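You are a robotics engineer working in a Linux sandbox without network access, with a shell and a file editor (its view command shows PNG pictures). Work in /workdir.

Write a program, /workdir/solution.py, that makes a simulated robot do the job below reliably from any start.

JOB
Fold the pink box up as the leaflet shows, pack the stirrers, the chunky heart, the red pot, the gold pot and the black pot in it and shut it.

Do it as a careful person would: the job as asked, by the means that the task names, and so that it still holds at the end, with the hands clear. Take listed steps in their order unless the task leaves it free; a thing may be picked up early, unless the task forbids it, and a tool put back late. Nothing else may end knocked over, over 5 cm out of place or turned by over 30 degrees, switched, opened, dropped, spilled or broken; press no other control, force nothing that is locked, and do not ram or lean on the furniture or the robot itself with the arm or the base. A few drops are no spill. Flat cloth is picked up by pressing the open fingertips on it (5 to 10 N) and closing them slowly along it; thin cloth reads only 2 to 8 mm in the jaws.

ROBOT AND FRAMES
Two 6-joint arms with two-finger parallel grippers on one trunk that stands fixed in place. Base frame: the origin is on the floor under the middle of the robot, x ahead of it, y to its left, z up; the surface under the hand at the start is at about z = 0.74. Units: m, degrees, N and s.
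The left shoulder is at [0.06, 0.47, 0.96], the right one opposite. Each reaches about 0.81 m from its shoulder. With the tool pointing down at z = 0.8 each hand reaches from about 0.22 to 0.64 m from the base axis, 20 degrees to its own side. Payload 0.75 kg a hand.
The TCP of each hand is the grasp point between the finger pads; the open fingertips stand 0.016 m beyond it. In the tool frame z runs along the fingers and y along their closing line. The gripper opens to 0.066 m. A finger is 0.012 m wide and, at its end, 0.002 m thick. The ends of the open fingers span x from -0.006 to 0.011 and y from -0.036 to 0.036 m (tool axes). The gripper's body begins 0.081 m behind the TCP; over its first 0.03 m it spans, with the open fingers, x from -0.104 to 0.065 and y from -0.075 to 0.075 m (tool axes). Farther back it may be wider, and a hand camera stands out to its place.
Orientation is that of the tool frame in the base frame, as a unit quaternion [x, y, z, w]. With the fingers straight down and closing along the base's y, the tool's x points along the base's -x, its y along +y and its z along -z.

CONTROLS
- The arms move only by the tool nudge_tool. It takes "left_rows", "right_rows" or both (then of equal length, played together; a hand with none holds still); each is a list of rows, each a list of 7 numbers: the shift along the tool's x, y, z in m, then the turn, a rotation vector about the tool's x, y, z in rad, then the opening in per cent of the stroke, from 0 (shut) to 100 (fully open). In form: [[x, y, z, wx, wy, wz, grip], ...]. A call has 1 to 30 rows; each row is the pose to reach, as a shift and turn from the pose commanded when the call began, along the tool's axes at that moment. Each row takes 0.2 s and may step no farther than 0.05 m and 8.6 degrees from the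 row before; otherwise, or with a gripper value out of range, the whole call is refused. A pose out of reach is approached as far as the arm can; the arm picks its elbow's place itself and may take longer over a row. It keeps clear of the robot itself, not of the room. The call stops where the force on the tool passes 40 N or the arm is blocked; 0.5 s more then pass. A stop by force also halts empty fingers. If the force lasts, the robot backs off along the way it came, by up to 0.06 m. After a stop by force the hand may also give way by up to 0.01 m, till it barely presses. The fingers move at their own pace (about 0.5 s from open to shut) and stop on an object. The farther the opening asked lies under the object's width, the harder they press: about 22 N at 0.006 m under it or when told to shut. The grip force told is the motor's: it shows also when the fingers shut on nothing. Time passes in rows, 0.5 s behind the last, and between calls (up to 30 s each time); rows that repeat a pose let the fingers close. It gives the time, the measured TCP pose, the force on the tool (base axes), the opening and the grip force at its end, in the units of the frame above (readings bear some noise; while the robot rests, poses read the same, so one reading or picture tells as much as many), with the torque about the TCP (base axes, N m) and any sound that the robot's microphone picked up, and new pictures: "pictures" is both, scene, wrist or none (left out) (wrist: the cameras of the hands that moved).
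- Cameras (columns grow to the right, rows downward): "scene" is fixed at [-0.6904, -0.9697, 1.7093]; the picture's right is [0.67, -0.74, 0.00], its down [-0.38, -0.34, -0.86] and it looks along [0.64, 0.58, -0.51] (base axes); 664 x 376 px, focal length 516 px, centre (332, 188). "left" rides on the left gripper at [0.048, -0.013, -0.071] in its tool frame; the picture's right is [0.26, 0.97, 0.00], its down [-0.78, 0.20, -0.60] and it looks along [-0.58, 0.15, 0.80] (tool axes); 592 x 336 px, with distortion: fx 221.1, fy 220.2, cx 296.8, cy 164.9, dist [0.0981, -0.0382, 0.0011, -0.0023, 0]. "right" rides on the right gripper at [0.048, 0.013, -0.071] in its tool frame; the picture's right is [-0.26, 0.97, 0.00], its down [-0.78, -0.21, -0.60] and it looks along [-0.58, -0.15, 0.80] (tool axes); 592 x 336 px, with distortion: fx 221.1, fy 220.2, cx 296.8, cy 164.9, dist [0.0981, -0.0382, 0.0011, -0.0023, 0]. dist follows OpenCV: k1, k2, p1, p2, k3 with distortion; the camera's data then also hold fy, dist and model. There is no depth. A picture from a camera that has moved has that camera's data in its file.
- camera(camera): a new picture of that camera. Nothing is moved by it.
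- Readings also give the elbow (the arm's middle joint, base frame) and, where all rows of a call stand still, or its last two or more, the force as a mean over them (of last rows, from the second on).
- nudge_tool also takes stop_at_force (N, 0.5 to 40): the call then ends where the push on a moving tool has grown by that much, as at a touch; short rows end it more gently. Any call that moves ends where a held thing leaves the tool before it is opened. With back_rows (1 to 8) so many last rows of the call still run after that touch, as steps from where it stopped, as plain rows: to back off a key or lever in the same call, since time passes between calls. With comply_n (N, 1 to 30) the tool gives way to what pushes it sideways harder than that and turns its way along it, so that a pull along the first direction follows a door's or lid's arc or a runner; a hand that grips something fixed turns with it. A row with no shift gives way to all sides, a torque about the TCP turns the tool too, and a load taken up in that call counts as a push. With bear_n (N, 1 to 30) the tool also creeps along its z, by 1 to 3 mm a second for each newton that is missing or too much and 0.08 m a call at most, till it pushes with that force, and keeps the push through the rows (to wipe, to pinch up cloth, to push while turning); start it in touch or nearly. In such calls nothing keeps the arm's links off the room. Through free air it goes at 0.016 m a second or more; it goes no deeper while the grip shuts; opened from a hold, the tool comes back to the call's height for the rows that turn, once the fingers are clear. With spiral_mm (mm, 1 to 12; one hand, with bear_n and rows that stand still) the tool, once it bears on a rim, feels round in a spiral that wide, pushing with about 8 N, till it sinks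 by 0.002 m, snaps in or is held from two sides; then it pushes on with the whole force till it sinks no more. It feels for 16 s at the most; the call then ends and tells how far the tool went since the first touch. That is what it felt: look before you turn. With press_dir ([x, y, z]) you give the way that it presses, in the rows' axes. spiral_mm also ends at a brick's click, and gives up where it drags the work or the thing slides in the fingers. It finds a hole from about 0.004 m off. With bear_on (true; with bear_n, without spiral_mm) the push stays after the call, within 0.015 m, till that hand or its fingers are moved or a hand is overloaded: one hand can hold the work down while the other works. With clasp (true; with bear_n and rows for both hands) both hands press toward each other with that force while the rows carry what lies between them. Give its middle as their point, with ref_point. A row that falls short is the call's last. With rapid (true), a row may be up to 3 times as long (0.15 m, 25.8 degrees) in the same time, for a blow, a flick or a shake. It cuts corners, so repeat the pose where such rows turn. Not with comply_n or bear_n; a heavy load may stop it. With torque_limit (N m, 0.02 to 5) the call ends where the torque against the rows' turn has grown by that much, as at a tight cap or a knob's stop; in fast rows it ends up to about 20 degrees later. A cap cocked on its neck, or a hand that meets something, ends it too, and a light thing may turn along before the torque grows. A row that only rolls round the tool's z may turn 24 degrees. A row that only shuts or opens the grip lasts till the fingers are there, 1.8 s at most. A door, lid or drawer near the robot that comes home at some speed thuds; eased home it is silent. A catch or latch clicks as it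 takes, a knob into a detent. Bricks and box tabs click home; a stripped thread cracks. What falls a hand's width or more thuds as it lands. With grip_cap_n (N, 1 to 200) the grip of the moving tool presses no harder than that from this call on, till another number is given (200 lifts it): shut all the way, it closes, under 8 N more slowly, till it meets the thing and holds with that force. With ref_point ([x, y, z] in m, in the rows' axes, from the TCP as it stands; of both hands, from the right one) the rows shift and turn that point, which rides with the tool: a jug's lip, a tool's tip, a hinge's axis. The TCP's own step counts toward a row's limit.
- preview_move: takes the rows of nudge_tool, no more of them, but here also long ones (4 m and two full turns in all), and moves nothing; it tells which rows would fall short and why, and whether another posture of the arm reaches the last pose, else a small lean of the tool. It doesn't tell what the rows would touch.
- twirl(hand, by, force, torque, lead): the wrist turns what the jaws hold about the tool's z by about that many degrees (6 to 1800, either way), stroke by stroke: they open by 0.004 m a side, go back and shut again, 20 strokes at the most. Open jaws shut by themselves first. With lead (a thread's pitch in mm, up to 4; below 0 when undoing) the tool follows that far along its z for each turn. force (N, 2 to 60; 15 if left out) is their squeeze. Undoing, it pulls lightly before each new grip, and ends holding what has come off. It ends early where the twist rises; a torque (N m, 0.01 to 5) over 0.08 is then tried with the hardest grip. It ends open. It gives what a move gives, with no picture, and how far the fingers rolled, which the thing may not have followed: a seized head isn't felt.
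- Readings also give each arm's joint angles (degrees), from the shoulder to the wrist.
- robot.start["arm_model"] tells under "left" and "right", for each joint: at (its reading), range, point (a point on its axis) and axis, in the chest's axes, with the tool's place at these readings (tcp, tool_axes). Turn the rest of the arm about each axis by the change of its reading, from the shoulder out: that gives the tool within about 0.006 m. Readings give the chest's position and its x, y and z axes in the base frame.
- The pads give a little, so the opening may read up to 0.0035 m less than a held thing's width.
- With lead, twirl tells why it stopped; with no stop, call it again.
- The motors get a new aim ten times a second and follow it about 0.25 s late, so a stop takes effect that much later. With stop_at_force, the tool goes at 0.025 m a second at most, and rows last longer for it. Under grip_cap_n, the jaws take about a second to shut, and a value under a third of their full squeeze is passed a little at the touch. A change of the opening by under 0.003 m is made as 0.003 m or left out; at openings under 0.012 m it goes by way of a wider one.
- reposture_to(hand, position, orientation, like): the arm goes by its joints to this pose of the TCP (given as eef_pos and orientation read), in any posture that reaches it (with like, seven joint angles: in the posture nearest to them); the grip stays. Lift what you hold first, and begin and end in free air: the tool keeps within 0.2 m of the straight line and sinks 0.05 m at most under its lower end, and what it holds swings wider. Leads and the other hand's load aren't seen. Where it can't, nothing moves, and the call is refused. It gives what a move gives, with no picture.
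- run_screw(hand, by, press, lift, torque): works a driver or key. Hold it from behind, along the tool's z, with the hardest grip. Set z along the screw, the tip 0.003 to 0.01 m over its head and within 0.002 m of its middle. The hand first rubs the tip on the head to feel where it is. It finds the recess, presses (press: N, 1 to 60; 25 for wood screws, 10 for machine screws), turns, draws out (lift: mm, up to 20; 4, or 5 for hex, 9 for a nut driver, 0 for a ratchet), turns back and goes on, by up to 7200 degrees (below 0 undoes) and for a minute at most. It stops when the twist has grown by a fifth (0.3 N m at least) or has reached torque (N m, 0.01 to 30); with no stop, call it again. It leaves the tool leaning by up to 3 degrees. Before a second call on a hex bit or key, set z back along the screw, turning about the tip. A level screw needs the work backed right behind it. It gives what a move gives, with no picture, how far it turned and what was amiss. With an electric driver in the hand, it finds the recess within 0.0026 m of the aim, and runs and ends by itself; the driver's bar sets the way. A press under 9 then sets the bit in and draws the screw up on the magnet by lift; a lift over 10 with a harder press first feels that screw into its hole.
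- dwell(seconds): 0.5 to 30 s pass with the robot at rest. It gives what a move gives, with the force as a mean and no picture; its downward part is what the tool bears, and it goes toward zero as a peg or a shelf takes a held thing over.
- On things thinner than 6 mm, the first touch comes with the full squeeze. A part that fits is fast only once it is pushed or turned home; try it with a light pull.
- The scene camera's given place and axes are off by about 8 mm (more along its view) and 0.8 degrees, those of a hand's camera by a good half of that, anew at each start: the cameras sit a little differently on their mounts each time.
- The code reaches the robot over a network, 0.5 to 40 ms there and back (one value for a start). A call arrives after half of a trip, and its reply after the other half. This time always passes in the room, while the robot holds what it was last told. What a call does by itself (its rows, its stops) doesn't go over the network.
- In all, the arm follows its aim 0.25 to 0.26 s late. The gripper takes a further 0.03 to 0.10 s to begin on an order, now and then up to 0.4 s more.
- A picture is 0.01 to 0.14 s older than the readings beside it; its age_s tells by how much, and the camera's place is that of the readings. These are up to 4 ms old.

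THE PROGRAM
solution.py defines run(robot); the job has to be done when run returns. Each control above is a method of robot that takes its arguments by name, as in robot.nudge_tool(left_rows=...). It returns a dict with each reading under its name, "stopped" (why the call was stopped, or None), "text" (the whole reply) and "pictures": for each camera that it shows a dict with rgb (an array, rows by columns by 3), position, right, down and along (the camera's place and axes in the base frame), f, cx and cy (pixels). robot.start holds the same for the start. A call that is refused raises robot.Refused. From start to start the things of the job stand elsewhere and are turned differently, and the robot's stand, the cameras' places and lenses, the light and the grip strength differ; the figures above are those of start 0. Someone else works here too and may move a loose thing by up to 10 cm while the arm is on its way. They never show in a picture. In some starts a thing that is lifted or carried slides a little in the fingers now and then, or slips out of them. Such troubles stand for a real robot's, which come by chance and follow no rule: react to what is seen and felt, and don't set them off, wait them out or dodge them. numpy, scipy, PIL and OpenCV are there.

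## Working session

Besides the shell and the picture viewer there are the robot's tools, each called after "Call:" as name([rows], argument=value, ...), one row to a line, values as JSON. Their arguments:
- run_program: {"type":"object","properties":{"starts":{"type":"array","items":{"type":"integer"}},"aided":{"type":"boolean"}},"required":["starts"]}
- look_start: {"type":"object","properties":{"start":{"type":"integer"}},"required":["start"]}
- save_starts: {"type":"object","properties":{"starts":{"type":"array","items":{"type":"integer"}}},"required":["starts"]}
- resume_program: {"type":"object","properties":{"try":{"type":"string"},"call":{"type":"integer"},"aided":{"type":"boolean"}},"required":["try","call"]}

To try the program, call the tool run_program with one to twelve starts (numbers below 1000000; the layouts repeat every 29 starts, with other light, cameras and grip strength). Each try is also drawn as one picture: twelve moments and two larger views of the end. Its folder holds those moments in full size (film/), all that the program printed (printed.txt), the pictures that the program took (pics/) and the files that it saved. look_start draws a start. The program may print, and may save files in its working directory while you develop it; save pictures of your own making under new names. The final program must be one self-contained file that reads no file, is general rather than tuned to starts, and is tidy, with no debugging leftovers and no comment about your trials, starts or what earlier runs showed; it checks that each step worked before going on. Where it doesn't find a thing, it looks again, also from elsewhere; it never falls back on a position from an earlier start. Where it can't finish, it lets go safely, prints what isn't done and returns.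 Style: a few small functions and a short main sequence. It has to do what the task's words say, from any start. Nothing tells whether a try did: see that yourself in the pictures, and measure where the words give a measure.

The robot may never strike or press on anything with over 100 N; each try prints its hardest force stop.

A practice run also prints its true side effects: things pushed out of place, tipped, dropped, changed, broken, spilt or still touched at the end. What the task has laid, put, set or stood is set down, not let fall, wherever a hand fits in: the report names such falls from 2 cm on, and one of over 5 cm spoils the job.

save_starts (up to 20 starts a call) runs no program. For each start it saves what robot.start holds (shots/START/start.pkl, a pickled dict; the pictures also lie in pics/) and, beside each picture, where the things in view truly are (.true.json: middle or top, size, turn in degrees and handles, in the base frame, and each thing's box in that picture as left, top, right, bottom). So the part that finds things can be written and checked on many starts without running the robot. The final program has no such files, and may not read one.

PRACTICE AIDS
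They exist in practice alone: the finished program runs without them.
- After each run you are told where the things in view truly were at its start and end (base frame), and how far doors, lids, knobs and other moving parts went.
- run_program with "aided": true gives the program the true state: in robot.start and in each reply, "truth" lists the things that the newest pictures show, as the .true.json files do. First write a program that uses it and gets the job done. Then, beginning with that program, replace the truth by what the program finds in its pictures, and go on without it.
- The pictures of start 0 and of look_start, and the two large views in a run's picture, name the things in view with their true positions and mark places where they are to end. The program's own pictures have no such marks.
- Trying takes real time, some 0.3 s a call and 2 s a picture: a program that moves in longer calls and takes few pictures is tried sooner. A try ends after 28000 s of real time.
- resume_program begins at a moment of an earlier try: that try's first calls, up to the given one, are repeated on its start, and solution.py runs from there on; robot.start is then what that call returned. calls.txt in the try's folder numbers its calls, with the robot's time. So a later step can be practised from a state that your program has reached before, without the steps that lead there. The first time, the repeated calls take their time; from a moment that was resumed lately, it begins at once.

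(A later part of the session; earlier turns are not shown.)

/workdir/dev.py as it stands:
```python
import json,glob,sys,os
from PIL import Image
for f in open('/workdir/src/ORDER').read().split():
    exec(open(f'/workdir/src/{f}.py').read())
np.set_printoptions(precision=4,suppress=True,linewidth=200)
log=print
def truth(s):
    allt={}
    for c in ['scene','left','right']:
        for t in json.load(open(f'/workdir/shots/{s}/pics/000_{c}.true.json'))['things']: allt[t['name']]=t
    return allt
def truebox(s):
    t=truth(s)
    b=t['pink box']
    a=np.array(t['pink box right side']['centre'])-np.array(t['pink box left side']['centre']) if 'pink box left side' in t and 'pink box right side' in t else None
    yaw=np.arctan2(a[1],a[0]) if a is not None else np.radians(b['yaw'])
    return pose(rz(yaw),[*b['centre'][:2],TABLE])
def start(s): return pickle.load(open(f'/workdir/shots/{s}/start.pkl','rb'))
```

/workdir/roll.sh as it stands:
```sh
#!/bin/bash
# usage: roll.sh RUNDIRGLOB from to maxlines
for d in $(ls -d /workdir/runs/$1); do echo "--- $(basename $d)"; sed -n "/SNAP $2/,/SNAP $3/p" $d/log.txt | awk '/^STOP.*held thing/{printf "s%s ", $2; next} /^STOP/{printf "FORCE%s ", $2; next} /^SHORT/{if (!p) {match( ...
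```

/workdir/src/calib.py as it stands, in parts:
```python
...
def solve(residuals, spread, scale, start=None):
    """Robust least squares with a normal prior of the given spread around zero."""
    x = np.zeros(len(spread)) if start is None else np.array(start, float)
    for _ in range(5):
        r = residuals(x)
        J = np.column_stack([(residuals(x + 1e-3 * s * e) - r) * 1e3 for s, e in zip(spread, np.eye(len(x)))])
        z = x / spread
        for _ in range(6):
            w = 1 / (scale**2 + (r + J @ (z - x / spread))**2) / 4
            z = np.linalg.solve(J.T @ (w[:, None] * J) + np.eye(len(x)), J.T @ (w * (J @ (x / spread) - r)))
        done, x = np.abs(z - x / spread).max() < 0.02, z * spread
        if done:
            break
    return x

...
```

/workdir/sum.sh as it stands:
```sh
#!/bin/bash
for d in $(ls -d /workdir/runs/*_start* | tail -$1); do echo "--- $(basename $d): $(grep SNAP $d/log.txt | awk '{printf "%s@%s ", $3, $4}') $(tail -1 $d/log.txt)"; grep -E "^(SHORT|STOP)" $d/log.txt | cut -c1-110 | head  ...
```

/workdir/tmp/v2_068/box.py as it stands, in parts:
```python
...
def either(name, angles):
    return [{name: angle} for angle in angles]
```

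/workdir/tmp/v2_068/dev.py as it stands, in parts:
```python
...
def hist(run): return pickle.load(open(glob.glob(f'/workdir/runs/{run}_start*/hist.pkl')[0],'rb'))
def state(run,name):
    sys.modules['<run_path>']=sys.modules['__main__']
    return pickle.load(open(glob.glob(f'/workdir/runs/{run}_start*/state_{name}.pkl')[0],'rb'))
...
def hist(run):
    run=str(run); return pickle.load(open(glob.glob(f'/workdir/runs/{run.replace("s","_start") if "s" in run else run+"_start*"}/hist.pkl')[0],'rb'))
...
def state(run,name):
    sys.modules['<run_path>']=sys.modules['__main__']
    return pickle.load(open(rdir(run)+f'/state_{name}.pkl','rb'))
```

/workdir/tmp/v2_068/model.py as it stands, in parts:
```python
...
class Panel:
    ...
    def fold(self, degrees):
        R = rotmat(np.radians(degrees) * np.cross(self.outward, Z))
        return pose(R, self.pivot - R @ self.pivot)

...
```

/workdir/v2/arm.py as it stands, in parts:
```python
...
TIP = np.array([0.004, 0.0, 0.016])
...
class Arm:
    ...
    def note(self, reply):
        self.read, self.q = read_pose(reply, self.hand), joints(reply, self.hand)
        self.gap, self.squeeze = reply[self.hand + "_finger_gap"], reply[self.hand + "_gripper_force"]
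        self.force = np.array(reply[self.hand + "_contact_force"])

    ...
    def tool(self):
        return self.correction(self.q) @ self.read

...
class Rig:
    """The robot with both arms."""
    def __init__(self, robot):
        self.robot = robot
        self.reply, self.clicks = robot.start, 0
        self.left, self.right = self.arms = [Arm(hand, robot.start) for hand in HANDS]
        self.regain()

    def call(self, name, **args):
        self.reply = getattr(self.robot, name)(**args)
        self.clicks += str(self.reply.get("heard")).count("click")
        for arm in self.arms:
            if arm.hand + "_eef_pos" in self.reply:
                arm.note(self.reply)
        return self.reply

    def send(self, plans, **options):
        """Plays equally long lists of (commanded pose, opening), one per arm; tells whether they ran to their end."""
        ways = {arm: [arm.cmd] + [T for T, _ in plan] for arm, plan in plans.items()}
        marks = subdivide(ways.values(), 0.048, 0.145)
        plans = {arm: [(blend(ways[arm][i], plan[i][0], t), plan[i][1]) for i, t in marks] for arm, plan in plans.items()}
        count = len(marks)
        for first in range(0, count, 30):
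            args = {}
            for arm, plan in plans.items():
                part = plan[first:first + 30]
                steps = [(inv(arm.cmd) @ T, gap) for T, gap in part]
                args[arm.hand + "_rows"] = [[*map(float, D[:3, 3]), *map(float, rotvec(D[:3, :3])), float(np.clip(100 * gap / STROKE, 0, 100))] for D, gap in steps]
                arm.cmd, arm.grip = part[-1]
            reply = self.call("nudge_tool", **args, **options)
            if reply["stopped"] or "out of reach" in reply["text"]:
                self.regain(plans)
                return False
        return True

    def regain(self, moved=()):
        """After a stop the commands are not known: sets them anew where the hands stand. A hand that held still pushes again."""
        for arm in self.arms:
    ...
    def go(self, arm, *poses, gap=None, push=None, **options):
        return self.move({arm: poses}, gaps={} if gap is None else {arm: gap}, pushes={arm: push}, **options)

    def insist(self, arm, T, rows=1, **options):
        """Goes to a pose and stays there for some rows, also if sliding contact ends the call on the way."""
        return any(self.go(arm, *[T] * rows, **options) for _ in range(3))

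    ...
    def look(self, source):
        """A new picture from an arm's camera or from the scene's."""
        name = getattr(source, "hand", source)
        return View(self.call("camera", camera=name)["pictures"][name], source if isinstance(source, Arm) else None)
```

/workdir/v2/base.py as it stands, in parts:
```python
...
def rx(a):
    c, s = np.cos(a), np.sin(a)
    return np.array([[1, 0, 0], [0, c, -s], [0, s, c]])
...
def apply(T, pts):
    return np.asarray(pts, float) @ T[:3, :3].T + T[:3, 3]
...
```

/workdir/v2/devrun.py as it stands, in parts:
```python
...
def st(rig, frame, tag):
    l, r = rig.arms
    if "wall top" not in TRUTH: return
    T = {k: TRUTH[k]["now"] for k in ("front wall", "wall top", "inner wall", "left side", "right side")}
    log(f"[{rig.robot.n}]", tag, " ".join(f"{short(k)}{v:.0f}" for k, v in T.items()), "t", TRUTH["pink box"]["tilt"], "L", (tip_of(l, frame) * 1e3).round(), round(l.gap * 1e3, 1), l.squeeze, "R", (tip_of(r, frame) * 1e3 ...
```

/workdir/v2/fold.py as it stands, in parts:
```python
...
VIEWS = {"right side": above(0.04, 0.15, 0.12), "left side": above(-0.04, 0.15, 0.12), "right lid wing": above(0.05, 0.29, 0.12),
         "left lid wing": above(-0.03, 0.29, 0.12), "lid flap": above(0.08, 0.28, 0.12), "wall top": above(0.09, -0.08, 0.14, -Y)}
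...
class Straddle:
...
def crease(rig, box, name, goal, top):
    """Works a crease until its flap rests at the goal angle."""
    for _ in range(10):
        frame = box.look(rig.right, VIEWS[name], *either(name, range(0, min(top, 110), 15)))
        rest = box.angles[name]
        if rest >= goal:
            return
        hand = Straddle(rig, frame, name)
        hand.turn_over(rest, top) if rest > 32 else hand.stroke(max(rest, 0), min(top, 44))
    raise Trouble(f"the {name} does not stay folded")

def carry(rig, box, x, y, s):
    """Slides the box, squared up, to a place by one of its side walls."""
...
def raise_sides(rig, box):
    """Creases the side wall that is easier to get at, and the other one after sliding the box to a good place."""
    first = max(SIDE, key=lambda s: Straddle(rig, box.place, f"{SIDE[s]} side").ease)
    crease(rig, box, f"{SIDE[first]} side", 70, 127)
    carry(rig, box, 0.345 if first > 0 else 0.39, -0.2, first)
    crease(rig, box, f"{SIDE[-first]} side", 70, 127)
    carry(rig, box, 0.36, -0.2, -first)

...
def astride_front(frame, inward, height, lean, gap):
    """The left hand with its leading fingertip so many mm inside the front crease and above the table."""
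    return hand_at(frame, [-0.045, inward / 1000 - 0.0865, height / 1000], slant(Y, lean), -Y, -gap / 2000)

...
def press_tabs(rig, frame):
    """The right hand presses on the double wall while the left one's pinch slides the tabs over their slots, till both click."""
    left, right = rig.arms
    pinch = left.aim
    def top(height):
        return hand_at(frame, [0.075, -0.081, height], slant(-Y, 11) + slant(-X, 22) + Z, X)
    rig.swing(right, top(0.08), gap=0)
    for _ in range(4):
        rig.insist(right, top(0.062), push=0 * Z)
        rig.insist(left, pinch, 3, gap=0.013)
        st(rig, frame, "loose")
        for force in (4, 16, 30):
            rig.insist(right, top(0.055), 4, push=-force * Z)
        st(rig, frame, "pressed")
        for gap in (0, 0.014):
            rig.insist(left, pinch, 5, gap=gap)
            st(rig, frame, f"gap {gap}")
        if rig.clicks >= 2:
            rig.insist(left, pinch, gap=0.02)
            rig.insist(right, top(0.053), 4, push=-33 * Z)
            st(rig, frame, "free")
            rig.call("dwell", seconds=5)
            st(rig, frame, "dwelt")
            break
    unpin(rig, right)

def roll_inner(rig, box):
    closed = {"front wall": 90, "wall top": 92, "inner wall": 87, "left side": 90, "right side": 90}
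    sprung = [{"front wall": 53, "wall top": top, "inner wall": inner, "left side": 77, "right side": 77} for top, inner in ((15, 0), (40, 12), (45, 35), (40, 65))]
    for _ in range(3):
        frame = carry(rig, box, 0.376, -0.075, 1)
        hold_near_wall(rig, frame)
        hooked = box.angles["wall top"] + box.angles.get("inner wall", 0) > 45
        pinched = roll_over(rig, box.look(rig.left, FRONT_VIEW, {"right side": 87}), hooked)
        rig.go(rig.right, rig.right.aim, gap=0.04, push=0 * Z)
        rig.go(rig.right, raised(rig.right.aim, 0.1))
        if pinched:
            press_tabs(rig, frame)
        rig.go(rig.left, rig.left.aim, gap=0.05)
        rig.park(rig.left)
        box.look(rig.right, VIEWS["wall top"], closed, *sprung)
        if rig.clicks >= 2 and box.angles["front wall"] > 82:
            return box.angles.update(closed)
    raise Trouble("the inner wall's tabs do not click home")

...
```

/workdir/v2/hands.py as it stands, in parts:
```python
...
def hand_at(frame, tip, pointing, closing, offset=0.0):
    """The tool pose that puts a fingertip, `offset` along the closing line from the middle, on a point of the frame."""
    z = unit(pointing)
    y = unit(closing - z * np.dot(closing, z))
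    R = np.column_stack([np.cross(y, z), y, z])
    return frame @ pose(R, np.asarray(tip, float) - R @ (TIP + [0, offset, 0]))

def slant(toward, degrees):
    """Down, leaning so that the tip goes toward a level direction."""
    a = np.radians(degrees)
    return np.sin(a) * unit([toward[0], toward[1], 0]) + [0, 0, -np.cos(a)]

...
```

```bash
cd /workdir; python3 - <<'EOF'
p='v2/fold.py'; s=open(p).read()
s=s.replace('side", 70, 127)','side", 82, 141)')
s=s.replace('0.345 if first > 0 else 0.39','0.345 if first > 0 else 0.394')
s=s.replace('''    for _ in range(10):
        frame = box.look(rig.right, VIEWS[name], *either(name, range(0, min(top, 110), 15)))
        rest = box.angles[name]
''','''    rest = box.angles.get(name, 0)
    for _ in range(10):
        frame = box.look(rig.right, VIEWS[name], *either(name, np.arange(rest, max(0.7 * top, rest + 1), 15)))
        rest = box.angles[name]
''')
s=s.replace('if rest > 32 else','if rest > 38 else')
s=s.replace('''    return hand_at(frame, [-0.045, inward / 1000 - 0.0865, height / 1000], slant(Y, lean), -Y, -gap / 2000)''','''    tilt = rx(np.radians(lean))
    return hand_at(frame, [-0.07, inward / 1000 - 0.0865, height / 1000], tilt @ slant(-X, 10), tilt @ -Y, -gap / 2000)''')
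s=s.replace('[0.075, -0.081, height], slant(-Y, 11) + slant(-X, 22) + Z, X)','[0.08, -0.081, height], slant(-Y, 20) + slant(-X, 18) + Z, -X - 0.4 * Y)')
s=s.replace('carry(rig, box, 0.376, -0.075, 1)','carry(rig, box, 0.386, -0.075, 1)')
s=s.replace('''        for gap in (0, 0.014):
            rig.insist(left, pinch, 5, gap=gap)
            st(rig, frame, f"gap {gap}")
''','''        rig.insist(left, pinch, 4, gap=0)
        st(rig, frame, "closed")
        for force in (8, 31):
            rig.insist(right, top(0.055), 4, push=-force * Z)
        st(rig, frame, "again")
        rig.insist(left, pinch, 5, gap=0.014)
        st(rig, frame, "open")
''')
open(p,'w').write(s)
p='v2/arm.py'; s=open(p).read()
s=s.replace('''        return any(self.go(arm, *[T] * rows, **options) for _ in range(3))''','''        for _ in range(5):
            self.go(arm, *[T] * rows, **options)
            if "left the tool" not in str(self.stopped):
                return''')
s=s.replace('''            reply = self.call("nudge_tool", **args, **options)
            if reply["stopped"] or "out of reach" in reply["text"]:
                self.regain(plans)
                return False
        return True
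''','''            reply = self.call("nudge_tool", **args, **options)
            if reply["stopped"] or "out of reach" in reply["text"]:
                self.regain(plans)
                self.stopped = reply["stopped"] or "out of reach"
                return False
        self.stopped = None
        return True
''')
s=s.replace("self.reply, self.clicks = robot.start, 0","self.clicks, self.stopped = 0, None")
s=s.replace('''        self.reply = getattr(self.robot, name)(**args)
        self.clicks += str(self.reply.get("heard")).count("click")
        for arm in self.arms:
            if arm.hand + "_eef_pos" in self.reply:
                arm.note(self.reply)
        return self.reply''','''        reply = getattr(self.robot, name)(**args)
        self.clicks += str(reply.get("heard")).count("click")
        for arm in self.arms:
            if arm.hand + "_eef_pos" in reply:
                arm.note(reply)
        return reply''')
open(p,'w').write(s)
EOF
grep -n "\.reply" v2/*.py; python3 -c "
exec(open('v2/dev.py').read()); print(rx(np.radians(25))@-Z, slant(Y,25))"; ./b2.sh crease_lid
```

```text
[ 0.      0.4226 -0.9063] [ 0.      0.4226 -0.9063]
```

Call:
run_program(starts=[2,8,21,23], aided=true)

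```text
start 2: the program ran to its end; ended at 794 s after 385 calls; force stops 0; side effects: none; picture: runs/072_start2/film.png
truly, at the start (base frame, m): pink box middle [0.379, -0.1, 0.741], turned 153.0 degrees; stirrers middle [0.325, 0.311, 0.748], turned -90.0 degrees; pink box inside top [0.379, -0.102, 0.743], turned 153.0 degrees; chunky heart middle [0.402, 0.305, 0.749], turned -86.0 degrees; red pot middle [0.394, 0.149, 0.755], turned -108.0 degrees; gold pot middle [0.52, 0.116, 0.755], turned 116.0 degrees; black pot middle [0.525, 0.27, 0.755], turned 175.0 degrees; pink box right side middle [0.27, -0.046, 0.741], turned to 0.0 degrees (shut 90.0, open 0.0); pink box front wall middle [0.43, 0.0, 0.741], turned to -0.0 degrees (shut 90.0, open 0.0); pink box right front ear middle [0.321, 0.055, 0.741], turned to -0.0 degrees (shut 90.0, open 0.0); pink box wall top middle [0.443, 0.026, 0.741], turned to -0.0 degrees (shut 90.0, open 0.0); pink box inner wall middle [0.455, 0.051, 0.741], turned to -0.0 degrees (shut 90.0, open 0.0); pink box back wall middle [0.329, -0.201, 0.741], turned to -0.0 degrees (shut 90.0, open 0.0); pink box right back ear middle [0.22, -0.146, 0.741], turned to 0.0 degrees (shut 90.0, open 0.0); pink box left side middle [0.488, -0.155, 0.741], turned to 0.0 degrees (shut 90.0, open 0.0); pink box left front ear middle [0.539, -0.055, 0.741], turned to -0.0 degrees (shut 90.0, open 0.0)
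truly, at the end (base frame, m): pink box middle [0.393, -0.081, 0.742], turned -180.0 degrees; stirrers middle [0.325, 0.311, 0.748], turned -90.0 degrees; pink box inside top [0.393, -0.082, 0.743], turned -180.0 degrees; chunky heart middle [0.402, 0.305, 0.749], turned -86.0 degrees; red pot middle [0.394, 0.149, 0.755], turned -108.0 degrees; gold pot middle [0.603, 0.113, 0.755], turned 112.0 degrees; black pot middle [0.525, 0.27, 0.755], turned 175.0 degrees; pink box right front ear middle [0.326, 0.003, 0.767], turned to 89.6 degrees (shut 90.0, open 0.0); pink box wall top middle [0.393, 0.003, 0.792], turned to 94.1 degrees (shut 90.0, open 0.0); pink box front wall middle [0.393, 0.006, 0.767], turned to 89.5 degrees (shut 90.0, open 0.0); pink box inner wall middle [0.393, -0.001, 0.767], turned to 85.1 degrees (shut 90.0, open 0.0); pink box right side middle [0.297, -0.081, 0.767], turned to 89.8 degrees (shut 90.0, open 0.0); pink box left front ear middle [0.46, 0.003, 0.767], turned to 89.6 degrees (shut 90.0, open 0.0); pink box right back ear middle [0.325, -0.165, 0.767], turned to 87.4 degrees (shut 90.0, open 0.0); pink box left side middle [0.49, -0.08, 0.767], turned to 89.8 degrees (shut 90.0, open 0.0); pink box left back ear middle [0.462, -0.166, 0.767], turned to 85.1 degrees (shut 90.0, open 0.0)
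truly, parts that move: pink box right side turns from 90 (shut) to 0 (open) degrees: 0 at the start, 0 to 142.8 on the way, 89.8 at the end; pink box front wall turns from 90 (shut) to 0 (open) degrees: -0 at the start, -1.3 to 91 on the way, 89.5 at the end; pink box right front ear turns from 90 (shut) to 0 (open) degrees: -0 at the start, -12.6 to 148 on the way, 89.6 at the end; pink box wall top turns from 90 (shut) to 0 (open) degrees: -0 at the start, -0.2 to 94.1 on the way, 94.1 at the end; pink box inner wall turns from 90 (shut) to 0 (open) degrees: -0 at the start, -0.8 to 109.8 on the way, 85.1 at the end; pink box back wall turns from 90 (shut) to 0 (open) degrees: -0 at the start, -0.5 to 0.3 on the way, -0.3 at the end; pink box right back ear turns from 90 (shut) to 0 (open) degrees: 0 at the start, -12.6 to 148 on the way, 87.4 at the end; pink box left side turns from 90 (shut) to 0 (open) degrees: 0 at the start, 0 to 141.3 on the way, 89.8 at the end
ended

start 8: the program ran to its end; ended at 749 s after 377 calls; force stops 1, the hardest at 40 N; side effects: none; picture: runs/072_start8/film.png
truly, at the start (base frame, m): pink box middle [0.33, -0.06, 0.741], turned 152.0 degrees; stirrers middle [0.371, 0.363, 0.748], turned -174.0 degrees; pink box inside top [0.33, -0.062, 0.743], turned 152.0 degrees; chunky heart middle [0.565, 0.283, 0.749], turned 124.0 degrees; red pot middle [0.477, 0.354, 0.755], turned -44.0 degrees; gold pot middle [0.345, 0.183, 0.755], turned -3.0 degrees; black pot middle [0.472, 0.25, 0.755], turned 11.0 degrees; pink box front wall middle [0.383, 0.039, 0.741], turned to -0.0 degrees (shut 90.0, open 0.0); pink box wall top middle [0.396, 0.065, 0.741], turned to -0.0 degrees (shut 90.0,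 open 0.0); pink box inner wall middle [0.41, 0.09, 0.741], turned to -0.0 degrees (shut 90.0, open 0.0); pink box right front ear middle [0.275, 0.096, 0.741], turned to -0.0 degrees (shut 90.0, open 0.0); pink box right side middle [0.222, -0.003, 0.741], turned to 0.0 degrees (shut 90.0, open 0.0); pink box left front ear middle [0.491, -0.018, 0.741], turned to -0.0 degrees (shut 90.0, open 0.0); pink box left side middle [0.438, -0.117, 0.741], turned to 0.0 degrees (shut 90.0, open 0.0); pink box back wall middle [0.278, -0.159, 0.741], turned to -0.0 degrees (shut 90.0, open 0.0); pink box right back ear middle [0.17, -0.102, 0.741], turned to 0.0 degrees (shut 90.0, open 0.0)
truly, at the end (base frame, m): pink box middle [0.391, -0.082, 0.742], turned -180.0 degrees; pink box inside top [0.391, -0.084, 0.743], turned -180.0 degrees; chunky heart middle [0.565, 0.283, 0.749], turned 124.0 degrees; red pot middle [0.477, 0.354, 0.755], turned -44.0 degrees; gold pot middle [0.345, 0.183, 0.755], turned -3.0 degrees; black pot middle [0.472, 0.25, 0.755], turned 11.0 degrees; pink box right front ear middle [0.323, 0.001, 0.767], turned to 89.6 degrees (shut 90.0, open 0.0); pink box wall top middle [0.391, 0.002, 0.792], turned to 93.9 degrees (shut 90.0, open 0.0); pink box right side middle [0.295, -0.083, 0.767], turned to 89.8 degrees (shut 90.0, open 0.0); pink box front wall middle [0.391, 0.005, 0.767], turned to 89.5 degrees (shut 90.0, open 0.0); pink box inner wall middle [0.391, -0.002, 0.767], turned to 85.3 degrees (shut 90.0, open 0.0); pink box left front ear middle [0.458, 0.002, 0.767], turned to 89.6 degrees (shut 90.0, open 0.0); pink box right back ear middle [0.324, -0.167, 0.767], turned to 87.5 degrees (shut 90.0, open 0.0); pink box left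 side middle [0.488, -0.081, 0.767], turned to 89.8 degrees (shut 90.0, open 0.0); pink box left back ear middle [0.46, -0.167, 0.767], turned to 86.3 degrees (shut 90.0, open 0.0); pink box back wall middle [0.392, -0.194, 0.742], turned to -0.0 degrees (shut 90.0, open 0.0)
truly, parts that move: pink box front wall turns from 90 (shut) to 0 (open) degrees: -0 at the start, -2 to 90.8 on the way, 89.5 at the end; pink box wall top turns from 90 (shut) to 0 (open) degrees: -0 at the start, -0.1 to 94 on the way, 93.9 at the end; pink box inner wall turns from 90 (shut) to 0 (open) degrees: -0 at the start, -1 to 109.6 on the way, 85.3 at the end; pink box right front ear turns from 90 (shut) to 0 (open) degrees: -0 at the start, -17.7 to 148.1 on the way, 89.6 at the end; pink box right side turns from 90 (shut) to 0 (open) degrees: 0 at the start, 0 to 142.5 on the way, 89.8 at the end; pink box left front ear turns from 90 (shut) to 0 (open) degrees: -0 at the start, -11.7 to 144.4 on the way, 89.6 at the end; pink box left side turns from 90 (shut) to 0 (open) degrees: 0 at the start, 0 to 140.2 on the way, 89.8 at the end; pink box back wall turns from 90 (shut) to 0 (open) degrees: -0 at the start, -0.5 to 0.6 on the way, -0 at the end
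ended

start 21: the program ran to its end; ended at 668 s after 327 calls; force stops 0; side effects: none; picture: runs/072_start21/film.png
truly, at the start (base frame, m): pink box middle [0.367, -0.062, 0.741], turned -170.0 degrees; stirrers middle [0.573, 0.274, 0.748], turned -46.0 degrees; pink box inside top [0.367, -0.063, 0.743], turned -170.0 degrees; chunky heart middle [0.314, 0.34, 0.749], turned -118.0 degrees; red pot middle [0.424, 0.228, 0.755], turned -118.0 degrees; gold pot middle [0.506, 0.387, 0.755], turned -175.0 degrees; black pot middle [0.434, 0.357, 0.755], turned 2.0 degrees; pink box right front ear middle [0.227, 0.029, 0.741], turned to -0.0 degrees (shut 90.0, open 0.0); pink box front wall middle [0.348, 0.049, 0.741], turned to -0.0 degrees (shut 90.0, open 0.0); pink box wall top middle [0.343, 0.078, 0.741], turned to -0.0 degrees (shut 90.0, open 0.0); pink box right side middle [0.246, -0.082, 0.741], turned to 0.0 degrees (shut 90.0, open 0.0); pink box inner wall middle [0.338, 0.106, 0.741], turned to -0.0 degrees (shut 90.0, open 0.0); pink box left front ear middle [0.468, 0.07, 0.741], turned to -0.0 degrees (shut 90.0, open 0.0); pink box right back ear middle [0.265, -0.192, 0.741], turned to 0.0 degrees (shut 90.0, open 0.0); pink box back wall middle [0.386, -0.172, 0.741], turned to -0.0 degrees (shut 90.0, open 0.0); pink box left side middle [0.487, -0.041, 0.741], turned to 0.0 degrees (shut 90.0, open 0.0)
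truly, at the end (base frame, m): pink box middle [0.383, -0.081, 0.741], turned 179.0 degrees; stirrers middle [0.573, 0.274, 0.748], turned -46.0 degrees; pink box inside top [0.383, -0.083, 0.743], turned 179.0 degrees; chunky heart middle [0.314, 0.34, 0.749], turned -118.0 degrees; red pot middle [0.424, 0.228, 0.755], turned -118.0 degrees; gold pot middle [0.506, 0.387, 0.755], turned -175.0 degrees; black pot middle [0.434, 0.357, 0.755], turned 2.0 degrees; pink box right front ear middle [0.317, 0.003, 0.767], turned to 89.6 degrees (shut 90.0, open 0.0); pink box wall top middle [0.384, 0.003, 0.792], turned to 94.1 degrees (shut 90.0, open 0.0); pink box right side middle [0.287, -0.08, 0.767], turned to 89.8 degrees (shut 90.0, open 0.0); pink box front wall middle [0.384, 0.006, 0.767], turned to 89.5 degrees (shut 90.0, open 0.0); pink box inner wall middle [0.384, -0.001, 0.767], turned to 85.1 degrees (shut 90.0, open 0.0); pink box left front ear middle [0.452, 0.002, 0.767], turned to 89.6 degrees (shut 90.0, open 0.0); pink box right back ear middle [0.314, -0.165, 0.767], turned to 87.4 degrees (shut 90.0, open 0.0); pink box left side middle [0.48, -0.082, 0.767], turned to 89.8 degrees (shut 90.0, open 0.0); pink box left back ear middle [0.45, -0.167, 0.767], turned to 86.5 degrees (shut 90.0, open 0.0)
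truly, parts that move: pink box right front ear turns from 90 (shut) to 0 (open) degrees: -0 at the start, -16.1 to 148.2 on the way, 89.6 at the end; pink box front wall turns from 90 (shut) to 0 (open) degrees: -0 at the start, -1.6 to 90.8 on the way, 89.5 at the end; pink box wall top turns from 90 (shut) to 0 (open) degrees: -0 at the start, -0.1 to 94.1 on the way, 94.1 at the end; pink box right side turns from 90 (shut) to 0 (open) degrees: 0 at the start, 0 to 142 on the way, 89.8 at the end; pink box inner wall turns from 90 (shut) to 0 (open) degrees: -0 at the start, -0 to 109.8 on the way, 85.1 at the end; pink box left front ear turns from 90 (shut) to 0 (open) degrees: -0 at the start, -10.9 to 143.9 on the way, 89.6 at the end; pink box right back ear turns from 90 (shut) to 0 (open) degrees: 0 at the start, -16 to 148.1 on the way, 87.4 at the end; pink box back wall turns from 90 (shut) to 0 (open) degrees: -0 at the start, -1.1 to 0.4 on the way, -0 at the end
ended

start 23: the program ran to its end; ended at 809 s after 401 calls; force stops 1, the hardest at 40 N; side effects: none; picture: runs/072_start23/film.png
truly, at the start (base frame, m): pink box middle [0.323, -0.031, 0.741], turned -162.0 degrees; stirrers middle [0.295, 0.382, 0.748], turned 143.0 degrees; pink box inside top [0.323, -0.033, 0.743], turned -162.0 degrees; chunky heart middle [0.417, 0.205, 0.749], turned 7.0 degrees; red pot middle [0.348, 0.23, 0.755], turned 169.0 degrees; gold pot middle [0.281, 0.216, 0.755], turned 59.0 degrees; black pot middle [0.509, 0.165, 0.755], turned 74.0 degrees; pink box front wall middle [0.288, 0.076, 0.741], turned to -0.0 degrees (shut 90.0, open 0.0); pink box wall top middle [0.279, 0.103, 0.741], turned to -0.0 degrees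 (shut 90.0, open 0.0); pink box right side middle [0.207, -0.069, 0.741], turned to 0.0 degrees (shut 90.0, open 0.0); pink box inner wall middle [0.271, 0.13, 0.741], turned to -0.0 degrees (shut 90.0, open 0.0); pink box left side middle [0.439, 0.007, 0.741], turned to 0.0 degrees (shut 90.0, open 0.0); pink box left front ear middle [0.404, 0.114, 0.741], turned to -0.0 degrees (shut 90.0, open 0.0); pink box back wall middle [0.358, -0.138, 0.741], turned to -0.0 degrees (shut 90.0, open 0.0); pink box right back ear middle [0.241, -0.175, 0.741], turned to 0.0 degrees (shut 90.0, open 0.0); pink box left back ear middle [0.473, -0.1, 0.741], turned to 0.0 degrees (shut 90.0, open 0.0)
truly, at the end (base frame, m): pink box middle [0.387, -0.081, 0.742], turned 179.0 degrees; stirrers middle [0.295, 0.382, 0.748], turned 143.0 degrees; pink box inside top [0.387, -0.082, 0.743], turned 179.0 degrees; chunky heart middle [0.417, 0.205, 0.749], turned 7.0 degrees; red pot middle [0.348, 0.23, 0.755], turned 169.0 degrees; gold pot middle [0.281, 0.216, 0.755], turned 59.0 degrees; black pot middle [0.509, 0.165, 0.755], turned 74.0 degrees; pink box right front ear middle [0.321, 0.003, 0.767], turned to 89.6 degrees (shut 90.0, open 0.0); pink box wall top middle [0.388, 0.003, 0.792], turned to 94.0 degrees (shut 90.0, open 0.0); pink box right side middle [0.291, -0.08, 0.767], turned to 89.8 degrees (shut 90.0, open 0.0); pink box front wall middle [0.388, 0.006, 0.767], turned to 89.5 degrees (shut 90.0, open 0.0); pink box inner wall middle [0.388, -0.001, 0.767], turned to 85.2 degrees (shut 90.0, open 0.0); pink box right back ear middle [0.319, -0.164, 0.767], turned to 87.7 degrees (shut 90.0, open 0.0); pink box left side middle [0.484, -0.082, 0.767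], turned to 89.8 degrees (shut 90.0, open 0.0); pink box back wall middle [0.386, -0.193, 0.742], turned to -0.1 degrees (shut 90.0, open 0.0); pink box left back ear middle [0.455, -0.167, 0.767], turned to 85.2 degrees (shut 90.0, open 0.0)
truly, parts that move: pink box front wall turns from 90 (shut) to 0 (open) degrees: -0 at the start, -1.7 to 91.4 on the way, 89.5 at the end; pink box wall top turns from 90 (shut) to 0 (open) degrees: -0 at the start, -0.1 to 94.1 on the way, 94 at the end; pink box right side turns from 90 (shut) to 0 (open) degrees: 0 at the start, 0 to 141.6 on the way, 89.8 at the end; pink box inner wall turns from 90 (shut) to 0 (open) degrees: -0 at the start, -0.8 to 113.7 on the way, 85.2 at the end; pink box left side turns from 90 (shut) to 0 (open) degrees: 0 at the start, 0 to 139.9 on the way, 89.8 at the end; pink box left front ear turns from 90 (shut) to 0 (open) degrees: -0 at the start, -11 to 145.7 on the way, 89.6 at the end; pink box back wall turns from 90 (shut) to 0 (open) degrees: -0 at the start, -0.7 to 0.7 on the way, -0.1 at the end; pink box right back ear turns from 90 (shut) to 0 (open) degrees: 0 at the start, -14.4 to 148.8 on the way, 87.7 at the end
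ended
```

```bash
cd /workdir; ./sum.sh 4 0; grep -h -A1 "over" runs/072_start*/log.txt | grep -v "^--" | cut -c1-80 | sed 's/\[[^]]*\]//g; s/  */ /g' | awk '{printf "%s |", $0}'; echo; ./roll.sh '072_start*' roll_inner crease_lid 20 | grep -v "#2\|SNAP\|(-14"
```

```text
--- 072_start2: raise_sides@28 fold_ears@226 raise_front@290 roll_inner@325 crease_lid@385  real 446 cpu 22
--- 072_start21: raise_sides@28 fold_ears@169 raise_front@232 roll_inner@267 crease_lid@327  real 348 cpu 20
--- 072_start23: raise_sides@28 fold_ears@210 raise_front@273 roll_inner@308 crease_lid@401  real 451 cpu 24
--- 072_start8: raise_sides@30 fold_ears@222 raise_front@286 roll_inner@321 crease_lid@377  real 411 cpu 22
 over 138 0.9 LBE=-3 LFE=-3 LS=136  |STOP 72 stopped in row 1 (right hand): the held thing left the tool; the command | over 141 0.0 LS=137  | #4r 0.81 LS:81/81 | over 141 0.5 LBE=-0 LFE=-0 LS=117  | #5r 0.79 LS:81/81 | over 141 0.6 LS=110  | #6r 0.78 LS:82/82 | over 141 4.1 LBE=-12 LFE=-12 LS=141  | #8r 0.80 LS:83/83 | over 126 0.0 RS=128  | #14r 0.89 RS:75/75 | over 141 1.5 RS=128  | #15r 0.87 RS:79/78 | over 141 0.0 RBE=-13 RFE=-13 RS=140  | #16r 0.84 RS:83/82 | over 116 0.0 LS=115  | #3r 0.80 LS:68/68 | over 141 2.5 LBE=-11 LFE=-11 LS=140  | #4r 0.81 LS:83/83 | over 124 0.1 RS=128  | #10r 0.88 RS:76/75 | over 141 0.7 RBE=-16 RFE=-16 RS=142  |STOP 153 stopped in row 1 (right hand): the held thing left the tool; the comman | over 117 0.0 LS=116  | #4r 0.81 LS:68/68 | over 141 2.5 LBE=-10 LFE=-10 LS=139  | #5r 0.80 LS:82/82 | over 141 2.9 LBE=-11 LFE=-11 LS=140  | #6r 0.82 LS:83/83 | over 133 1.1 RBE=-4 RFE=-4 RS=137  | #12r 0.87 RS:81/81 | over 141 0.6 RS=99  | #13r 0.84 RS:82/82 | over 141 1.3 RBE=-14 RFE=-14 RS=142  |STOP 194 stopped in row 1 (right hand): the held thing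 left the tool; the comman | over 129 0.4 LS=134  | #4r 0.76 LS:79/79 | over 141 2.8 LBE=-12 LFE=-12 LS=140  | #5r 0.73 LS:83/84 | over 120 0.1 RS=118  | #13r 0.89 RS:69/69 | over 141 1.8 RS=135  | #14r 0.88 RS:79/79 | over 141 2.0 RBE=-18 RFE=-18 RS=142  | #15r 0.79 RS:85/85 |
--- 072_start2
[335] #30r 0.84 [388 -75 180] [-7 3 0] 
[342] #31l 0.84 [388 -74 180] [-7 4 1] RS:87/86
[350] roll (33, 76) [32 82] 0.0597 0.1 [-10.9 12.8 3.4] FW=91 IW=12 LFE=94 RFE=98 WT=38 
[352] roll (34, 50) [32 50] 0.0456 1.8 [-3.7 5.6 8.9] FW=88 IW=22 LS=88 RFE=93 WT=82 
[354] roll (33, 33) [30 25] 0.0401 1.1 [-6.3 5.5 6.9] IW=50 LFE=90 RFE=90 RS=89 WT=92 
s356 [361] roll (15, 13) [21 13] 0.0207 14.5 [-11.9 13.4 4 ] IW=76 WT=87 
[363] pinched 0.0084 [-0.0665 -0.0807 0.0157] IW=109 WT=71 t1
[368] loose FW90 WT70 IW109 LS88 RS88 t 0 L [-68 -82 13] 13.4 0.1 R [81.7 -82 63.2] 3.1
[371] pressed FW90 WT69 IW110 LS88 RS88 t 0 L [-68 -83 13] 13.5 0.2 R [83.1 -79.5 55.6] 26.3
[372] closed FW90 WT69 IW110 LS88 RS88 t 1 L [-68 -82 15] 9.3 24.7 R [83.9 -79.3 55.6] 27.6
[374] again FW90 WT75 IW105 LS89 RS89 t 0 L [-68 -82 14] 8.4 25.0 R [83.5 -78.4 55 ] 28.3
HEARD 375 click, click
[375] open FW91 WT91 IW90 LS89 RS89 t 0 L [-69 -83 14] 14.4 0.1 R [84.3 -75.8 53.2] 27.2
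[377] free FW91 WT93 IW86 LS90 RS90 t 0 L [-68 -83 15] 20.4 0.0 R [84.5 -75.5 52.8] 33.9
[378] dwelt FW90 WT94 IW85 LS90 RS90 t 0 L [-69 -83 15] 20.4 0.1 R [84.4 -75.4 52.7] 35.1
[385] #32r 0.81 [385 -77 181] [-8 4 1] LS:89/90 RS:90/90 WT:93/94 FW:87/90 IW:89/85
--- 072_start21
[292] roll (33, 76) [32 82] 0.0597 0.0 [-3.9 7.3 5.4] FW=91 IW=16 LFE=94 RFE=96 WT=34 
[294] roll (34, 50) [30 50] 0.0452 1.8 [-3 5.5 9 ] FW=86 IW=25 LFE=91 LS=87 RFE=90 RS=87 WT=78 
[296] roll (33, 33) [29 26] 0.0403 1.6 [-5.3 7.5 6.3] IW=61 WT=82 
s298 [303] roll (15, 13) [19 11] 0.0194 8.8 [-12.4 15.9 4 ] FW=89 IW=84 
[305] pinched 0.0081 [-0.0668 -0.0805 0.0115] IW=110 WT=70 
[310] loose FW90 WT70 IW107 LS88 RS88 t 0 L [-66 -81 16] 11.6 2.7 R [78.7 -81.9 61.9] 3.6
[313] pressed FW90 WT69 IW108 LS88 RS88 t 0 L [-66 -81 16] 11.6 2.3 R [78.4 -80.3 56.7] 27.5
[314] closed FW90 WT69 IW109 LS88 RS88 t 0 L [-66 -81 16] 9.3 32.9 R [78.5 -80.2 56.7] 28.4
[316] again FW90 WT71 IW109 LS88 RS88 t 0 L [-66 -81 16] 8.1 33.4 R [78.7 -79.9 56.7] 28.6
HEARD 317 click, click
[317] open FW91 WT89 IW90 LS89 RS89 t 0 L [-66 -80 19] 14.2 0.0 R [79.3 -77.3 54.5] 28.8
[319] free FW90 WT92 IW87 LS90 RS90 t 0 L [-66 -80 19] 20.3 0.1 R [79.4 -77.1 54.1] 33.8
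[320] dwelt FW90 WT94 IW85 LS90 RS90 t 0 L [-67 -80 19] 20.3 0.0 R [79.5 -77 53.9] 35.3
--- 072_start23
[325] #30l 0.81 [382 -75 180] [-4 2 0] RS:87/86
[333] roll (33, 76) [31 81] 0.0595 0.0 [-11.6 12.6 4.8] FW=91 IW=12 LFE=94 RFE=95 WT=39 
[335] roll (34, 50) [31 48] 0.0462 1.9 [-3.6 5.5 10.3] FW=88 IW=26 LS=89 RFE=92 RS=88 WT=83 
[337] roll (33, 33) [30 25] 0.0414 2.0 [-6.2 7.4 7.1] IW=49 LFE=90 WT=93 
s339 [344] roll (15, 13) [21 13] 0.0224 19.2 [-10.8 13.4 3.3] IW=68 
[346] pinched 0.0175 [-0.0663 -0.0787 0.0139] IW=89 WT=79 
[353] #31r 0.84 [382 -75 180] [-4 5 1] LS:88/88 RS:88/88 WT:95/70 FW:88/90 IW:89/108
[355] #32r 0.84 [383 -76 180] [-3 4 0] WT:95/70 IW:89/108
[362] #33l 0.67 [379 -76 180] [-5 4 0] RS:88/88 WT:95/70 IW:89/108
[366] roll (44, 72) [39 73] 0.0585 1.3 [-9.8 11.4 2.7] FW=78 IW=57 LFE=95 LS=84 RFE=88 WT=49 
[368] roll (34, 50) [35 48] 0.0479 6.9 [-7.8 7.3 12.9] FW=74 IW=74 LS=88 RFE=96 WT=42 
[370] roll (33, 33) [37 41] 0.0428 13.9 [-10 10.2 20.3] FW=82 IW=90 LFE=99 RFE=104 RS=92 WT=30 
[372] roll (33, 33) [37 39] 0.0422 11.2 [-3.9 4.3 22.4] 
[374] roll (33, 33) [37 39] 0.0422 10.7 [-1.4 -0.8 24.5] 
[377] roll (15, 13) [19 12] 0.0181 1.2 [-6.3 6.2 4.3] FW=89 IW=105 LFE=90 RFE=90 RS=88 WT=65 
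[379] pinched 0.0084 [-0.0648 -0.0796 0.0127] IW=110 WT=70 
--- 072_start8
[338] #30l 0.85 [389 -80 180] [-4 1 1] RS:87/86
[346] roll (33, 76) [32 83] 0.0597 0.1 [-10.7 12.6 4.2] FW=91 IW=12 LFE=94 RFE=96 WT=36 
[348] roll (34, 50) [33 49] 0.0455 2.3 [-5.9 6.7 9.9] FW=88 IW=27 LS=88 RFE=93 RS=87 WT=78 
[350] roll (33, 33) [30 25] 0.0406 1.5 [-1.5 3.6 6.4] IW=60 LFE=89 RFE=89 WT=84 
[353] roll (15, 13) [20 13] 0.0201 11.2 [-11.9 15.9 4.6] IW=80 
[355] pinched 0.0083 [-0.067 -0.0803 0.0126] IW=110 WT=70 
[360] loose FW90 WT70 IW108 LS88 RS88 t 0 L [-66 -83 9] 13.2 0.3 R [80.6 -82.1 62.3] 4.0
[363] pressed FW91 WT69 IW109 LS88 RS88 t 0 L [-66 -83 10] 13.5 0.2 R [82.1 -79.2 54.9] 25.4
[364] closed FW90 WT71 IW109 LS88 RS88 t 0 L [-66 -83 11] 8.3 31.7 R [82.7 -78.7 54.9] 26.8
[366] again FW90 WT74 IW107 LS88 RS88 t 0 L [-66 -84 11] 8.3 32.1 R [82.7 -78.6 54.6] 28.3
HEARD 367 click, click
[367] open FW91 WT89 IW90 LS89 RS89 t 0 L [-66 -83 13] 14.2 0.0 R [83 -76.2 52.8] 27.4
[369] free FW91 WT92 IW87 LS90 RS90 t 0 L [-67 -82 17] 20.1 0.0 R [83.4 -75.3 52.6] 30.3
[370] dwelt FW90 WT94 IW85 LS90 RS90 t 0 L [-68 -82 17] 20.1 0.0 R [83.7 -74.8 52.3] 32.4
[377] #31r 0.86 [388 -80 180] [-3 2 0] LS:91/90 RS:90/90 WT:95/94 FW:89/90 IW:89/85
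```

```bash
cd /workdir; sed -n '/SNAP raise_sides/,/SNAP fold_ears/p' runs/072_start2/log.txt | cut -c1-80 | sed -n 11,30p; cat > tmp/t1.py <<'EOF'
exec(open('v2/dev.py').read())
def tr(run,a,b,names):
    n,rig,box,_=state(run,'raise_sides'); arm=rig.right
    for k,c,r in hist(run):
        if a<=k<=b and 'right_orientation' in r:
            arm.note(r); t={x['name'].replace('pink box ',''):x for x in r.get('truth') or []}; B=t.get('pink box'); T=arm.tool()
            tips=[apply(T,TIP+[0,s*arm.gap/2,0]) for s in (1,-1)]
            print(k,c[:5],[(p*1e3-[0,0,740]).round().astype(int).tolist() for p in tips],round(arm.gap*1e3,1),arm.squeeze,arm.force,B and (round(B['centre'][0]*1e3),round(B['centre'][1]*1e3),B['yaw'],B['tilt']),[round(t[x]['now']) for x in names if x in t])
tr('072s2',int(sys.argv[1]),int(sys.argv[2]),['left side'])
EOF
python3 tmp/t1.py 79 90
```

```text
STOP 72 stopped in row 1 (right hand): the held thing left the tool; the command
[78] #3r 0.82 [355 -87 153] [-4  0  0] LS:80/80
[83]    seat floor 2.6 gap 48.5/48.8 0.1  
[85]    over 141 0.0 LS=137 
[90] #4r 0.81 [351 -83 154] [-5  0  0] LS:81/81
[95]    seat floor 2.9 gap 46.4/47.9 0.3  
STOP 96 stopped in row 22 (right hand): the held thing left the tool; the comman
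[99]    over 141 0.5 LBE=-0 LFE=-0 LS=117 
[104] #5r 0.79 [337 -74 154] [-5  1  0] LS:81/81
[109]    seat floor 2.5 gap 45.9/47.7 0.4  
STOP 110 stopped in row 22 (right hand): the held thing left the tool; the comma
STOP 111 stopped (right hand): the held thing left the tool; the commanded pose 
[113]    over 141 0.6 LS=110 
[118] #6r 0.78 [314 -63 155] [-7  1  1] LS:82/82
[120] #7r 0.81 [314 -63 155] [-7  1  1] LS:82/82
[125]    seat floor 2.8 gap 45.8/47.5 0.0  
[127]    over 141 4.1 LBE=-12 LFE=-12 LS=141 
[132] #8r 0.80 [310 -59 156] [-7  2  0] LS:83/83
[134] #9r 0.80 [310 -59 156] [-8  2  0] 
[142] #10r 0.82 [ 396 -198  180] [-6  2  1] 
79 nudge [[386, -147, 79], [438, -172, 78]] 58.0 0.0 [-8.6 -8.2  1.1] (359, -87, 153.0, 0) [80]
80 nudge [[386, -146, 16], [438, -172, 14]] 58.0 0.1 [0.3 0.  3.8] (359, -87, 153.0, 0) [80]
81 nudge [[384, -148, 3], [436, -173, 1]] 58.1 0.7 [ 3.2  2.6 12.4] (359, -87, 153.0, 0) [80]
82 nudge [[384, -148, 2], [436, -173, 1]] 58.0 0.0 [ 4.5  1.5 26.1] (359, -87, 153.0, 0) [80]
83 nudge [[384, -148, 2], [427, -170, 1]] 48.5 0.1 [ 6.9  4.6 13.6] (359, -87, 153.0, 0) [80]
84 nudge [[392, -151, 6], [404, -157, 17]] 17.4 7.9 [ 2.2 -3.2 23.9] (359, -87, 153.0, 0) [141]
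85 dwell [[390, -150, 3], [406, -158, 17]] 22.3 0.0 [-0.5 -6.5 25.1] (359, -87, 153.0, 0) [137]
86 nudge [[391, -151, 4], [406, -158, 18]] 21.5 4.3 [ 2.9 -0.8 11.3] (359, -87, 153.0, 0) [136]
87 nudge [[389, -146, 8], [446, -175, 21]] 65.5 0.0 [-7.8 -7.1  2.7] (355, -83, 153.0, 0) [81]
88 nudge [[388, -147, 80], [446, -177, 80]] 65.5 0.3 [-0.8  0.5 -5.5] (355, -83, 153.0, 0) [81]
89 nudge [[296, -223, 119], [354, -252, 119]] 65.5 0.1 [ 8.1  5.6 -1.6] (355, -83, 153.0, 0) [81]
```

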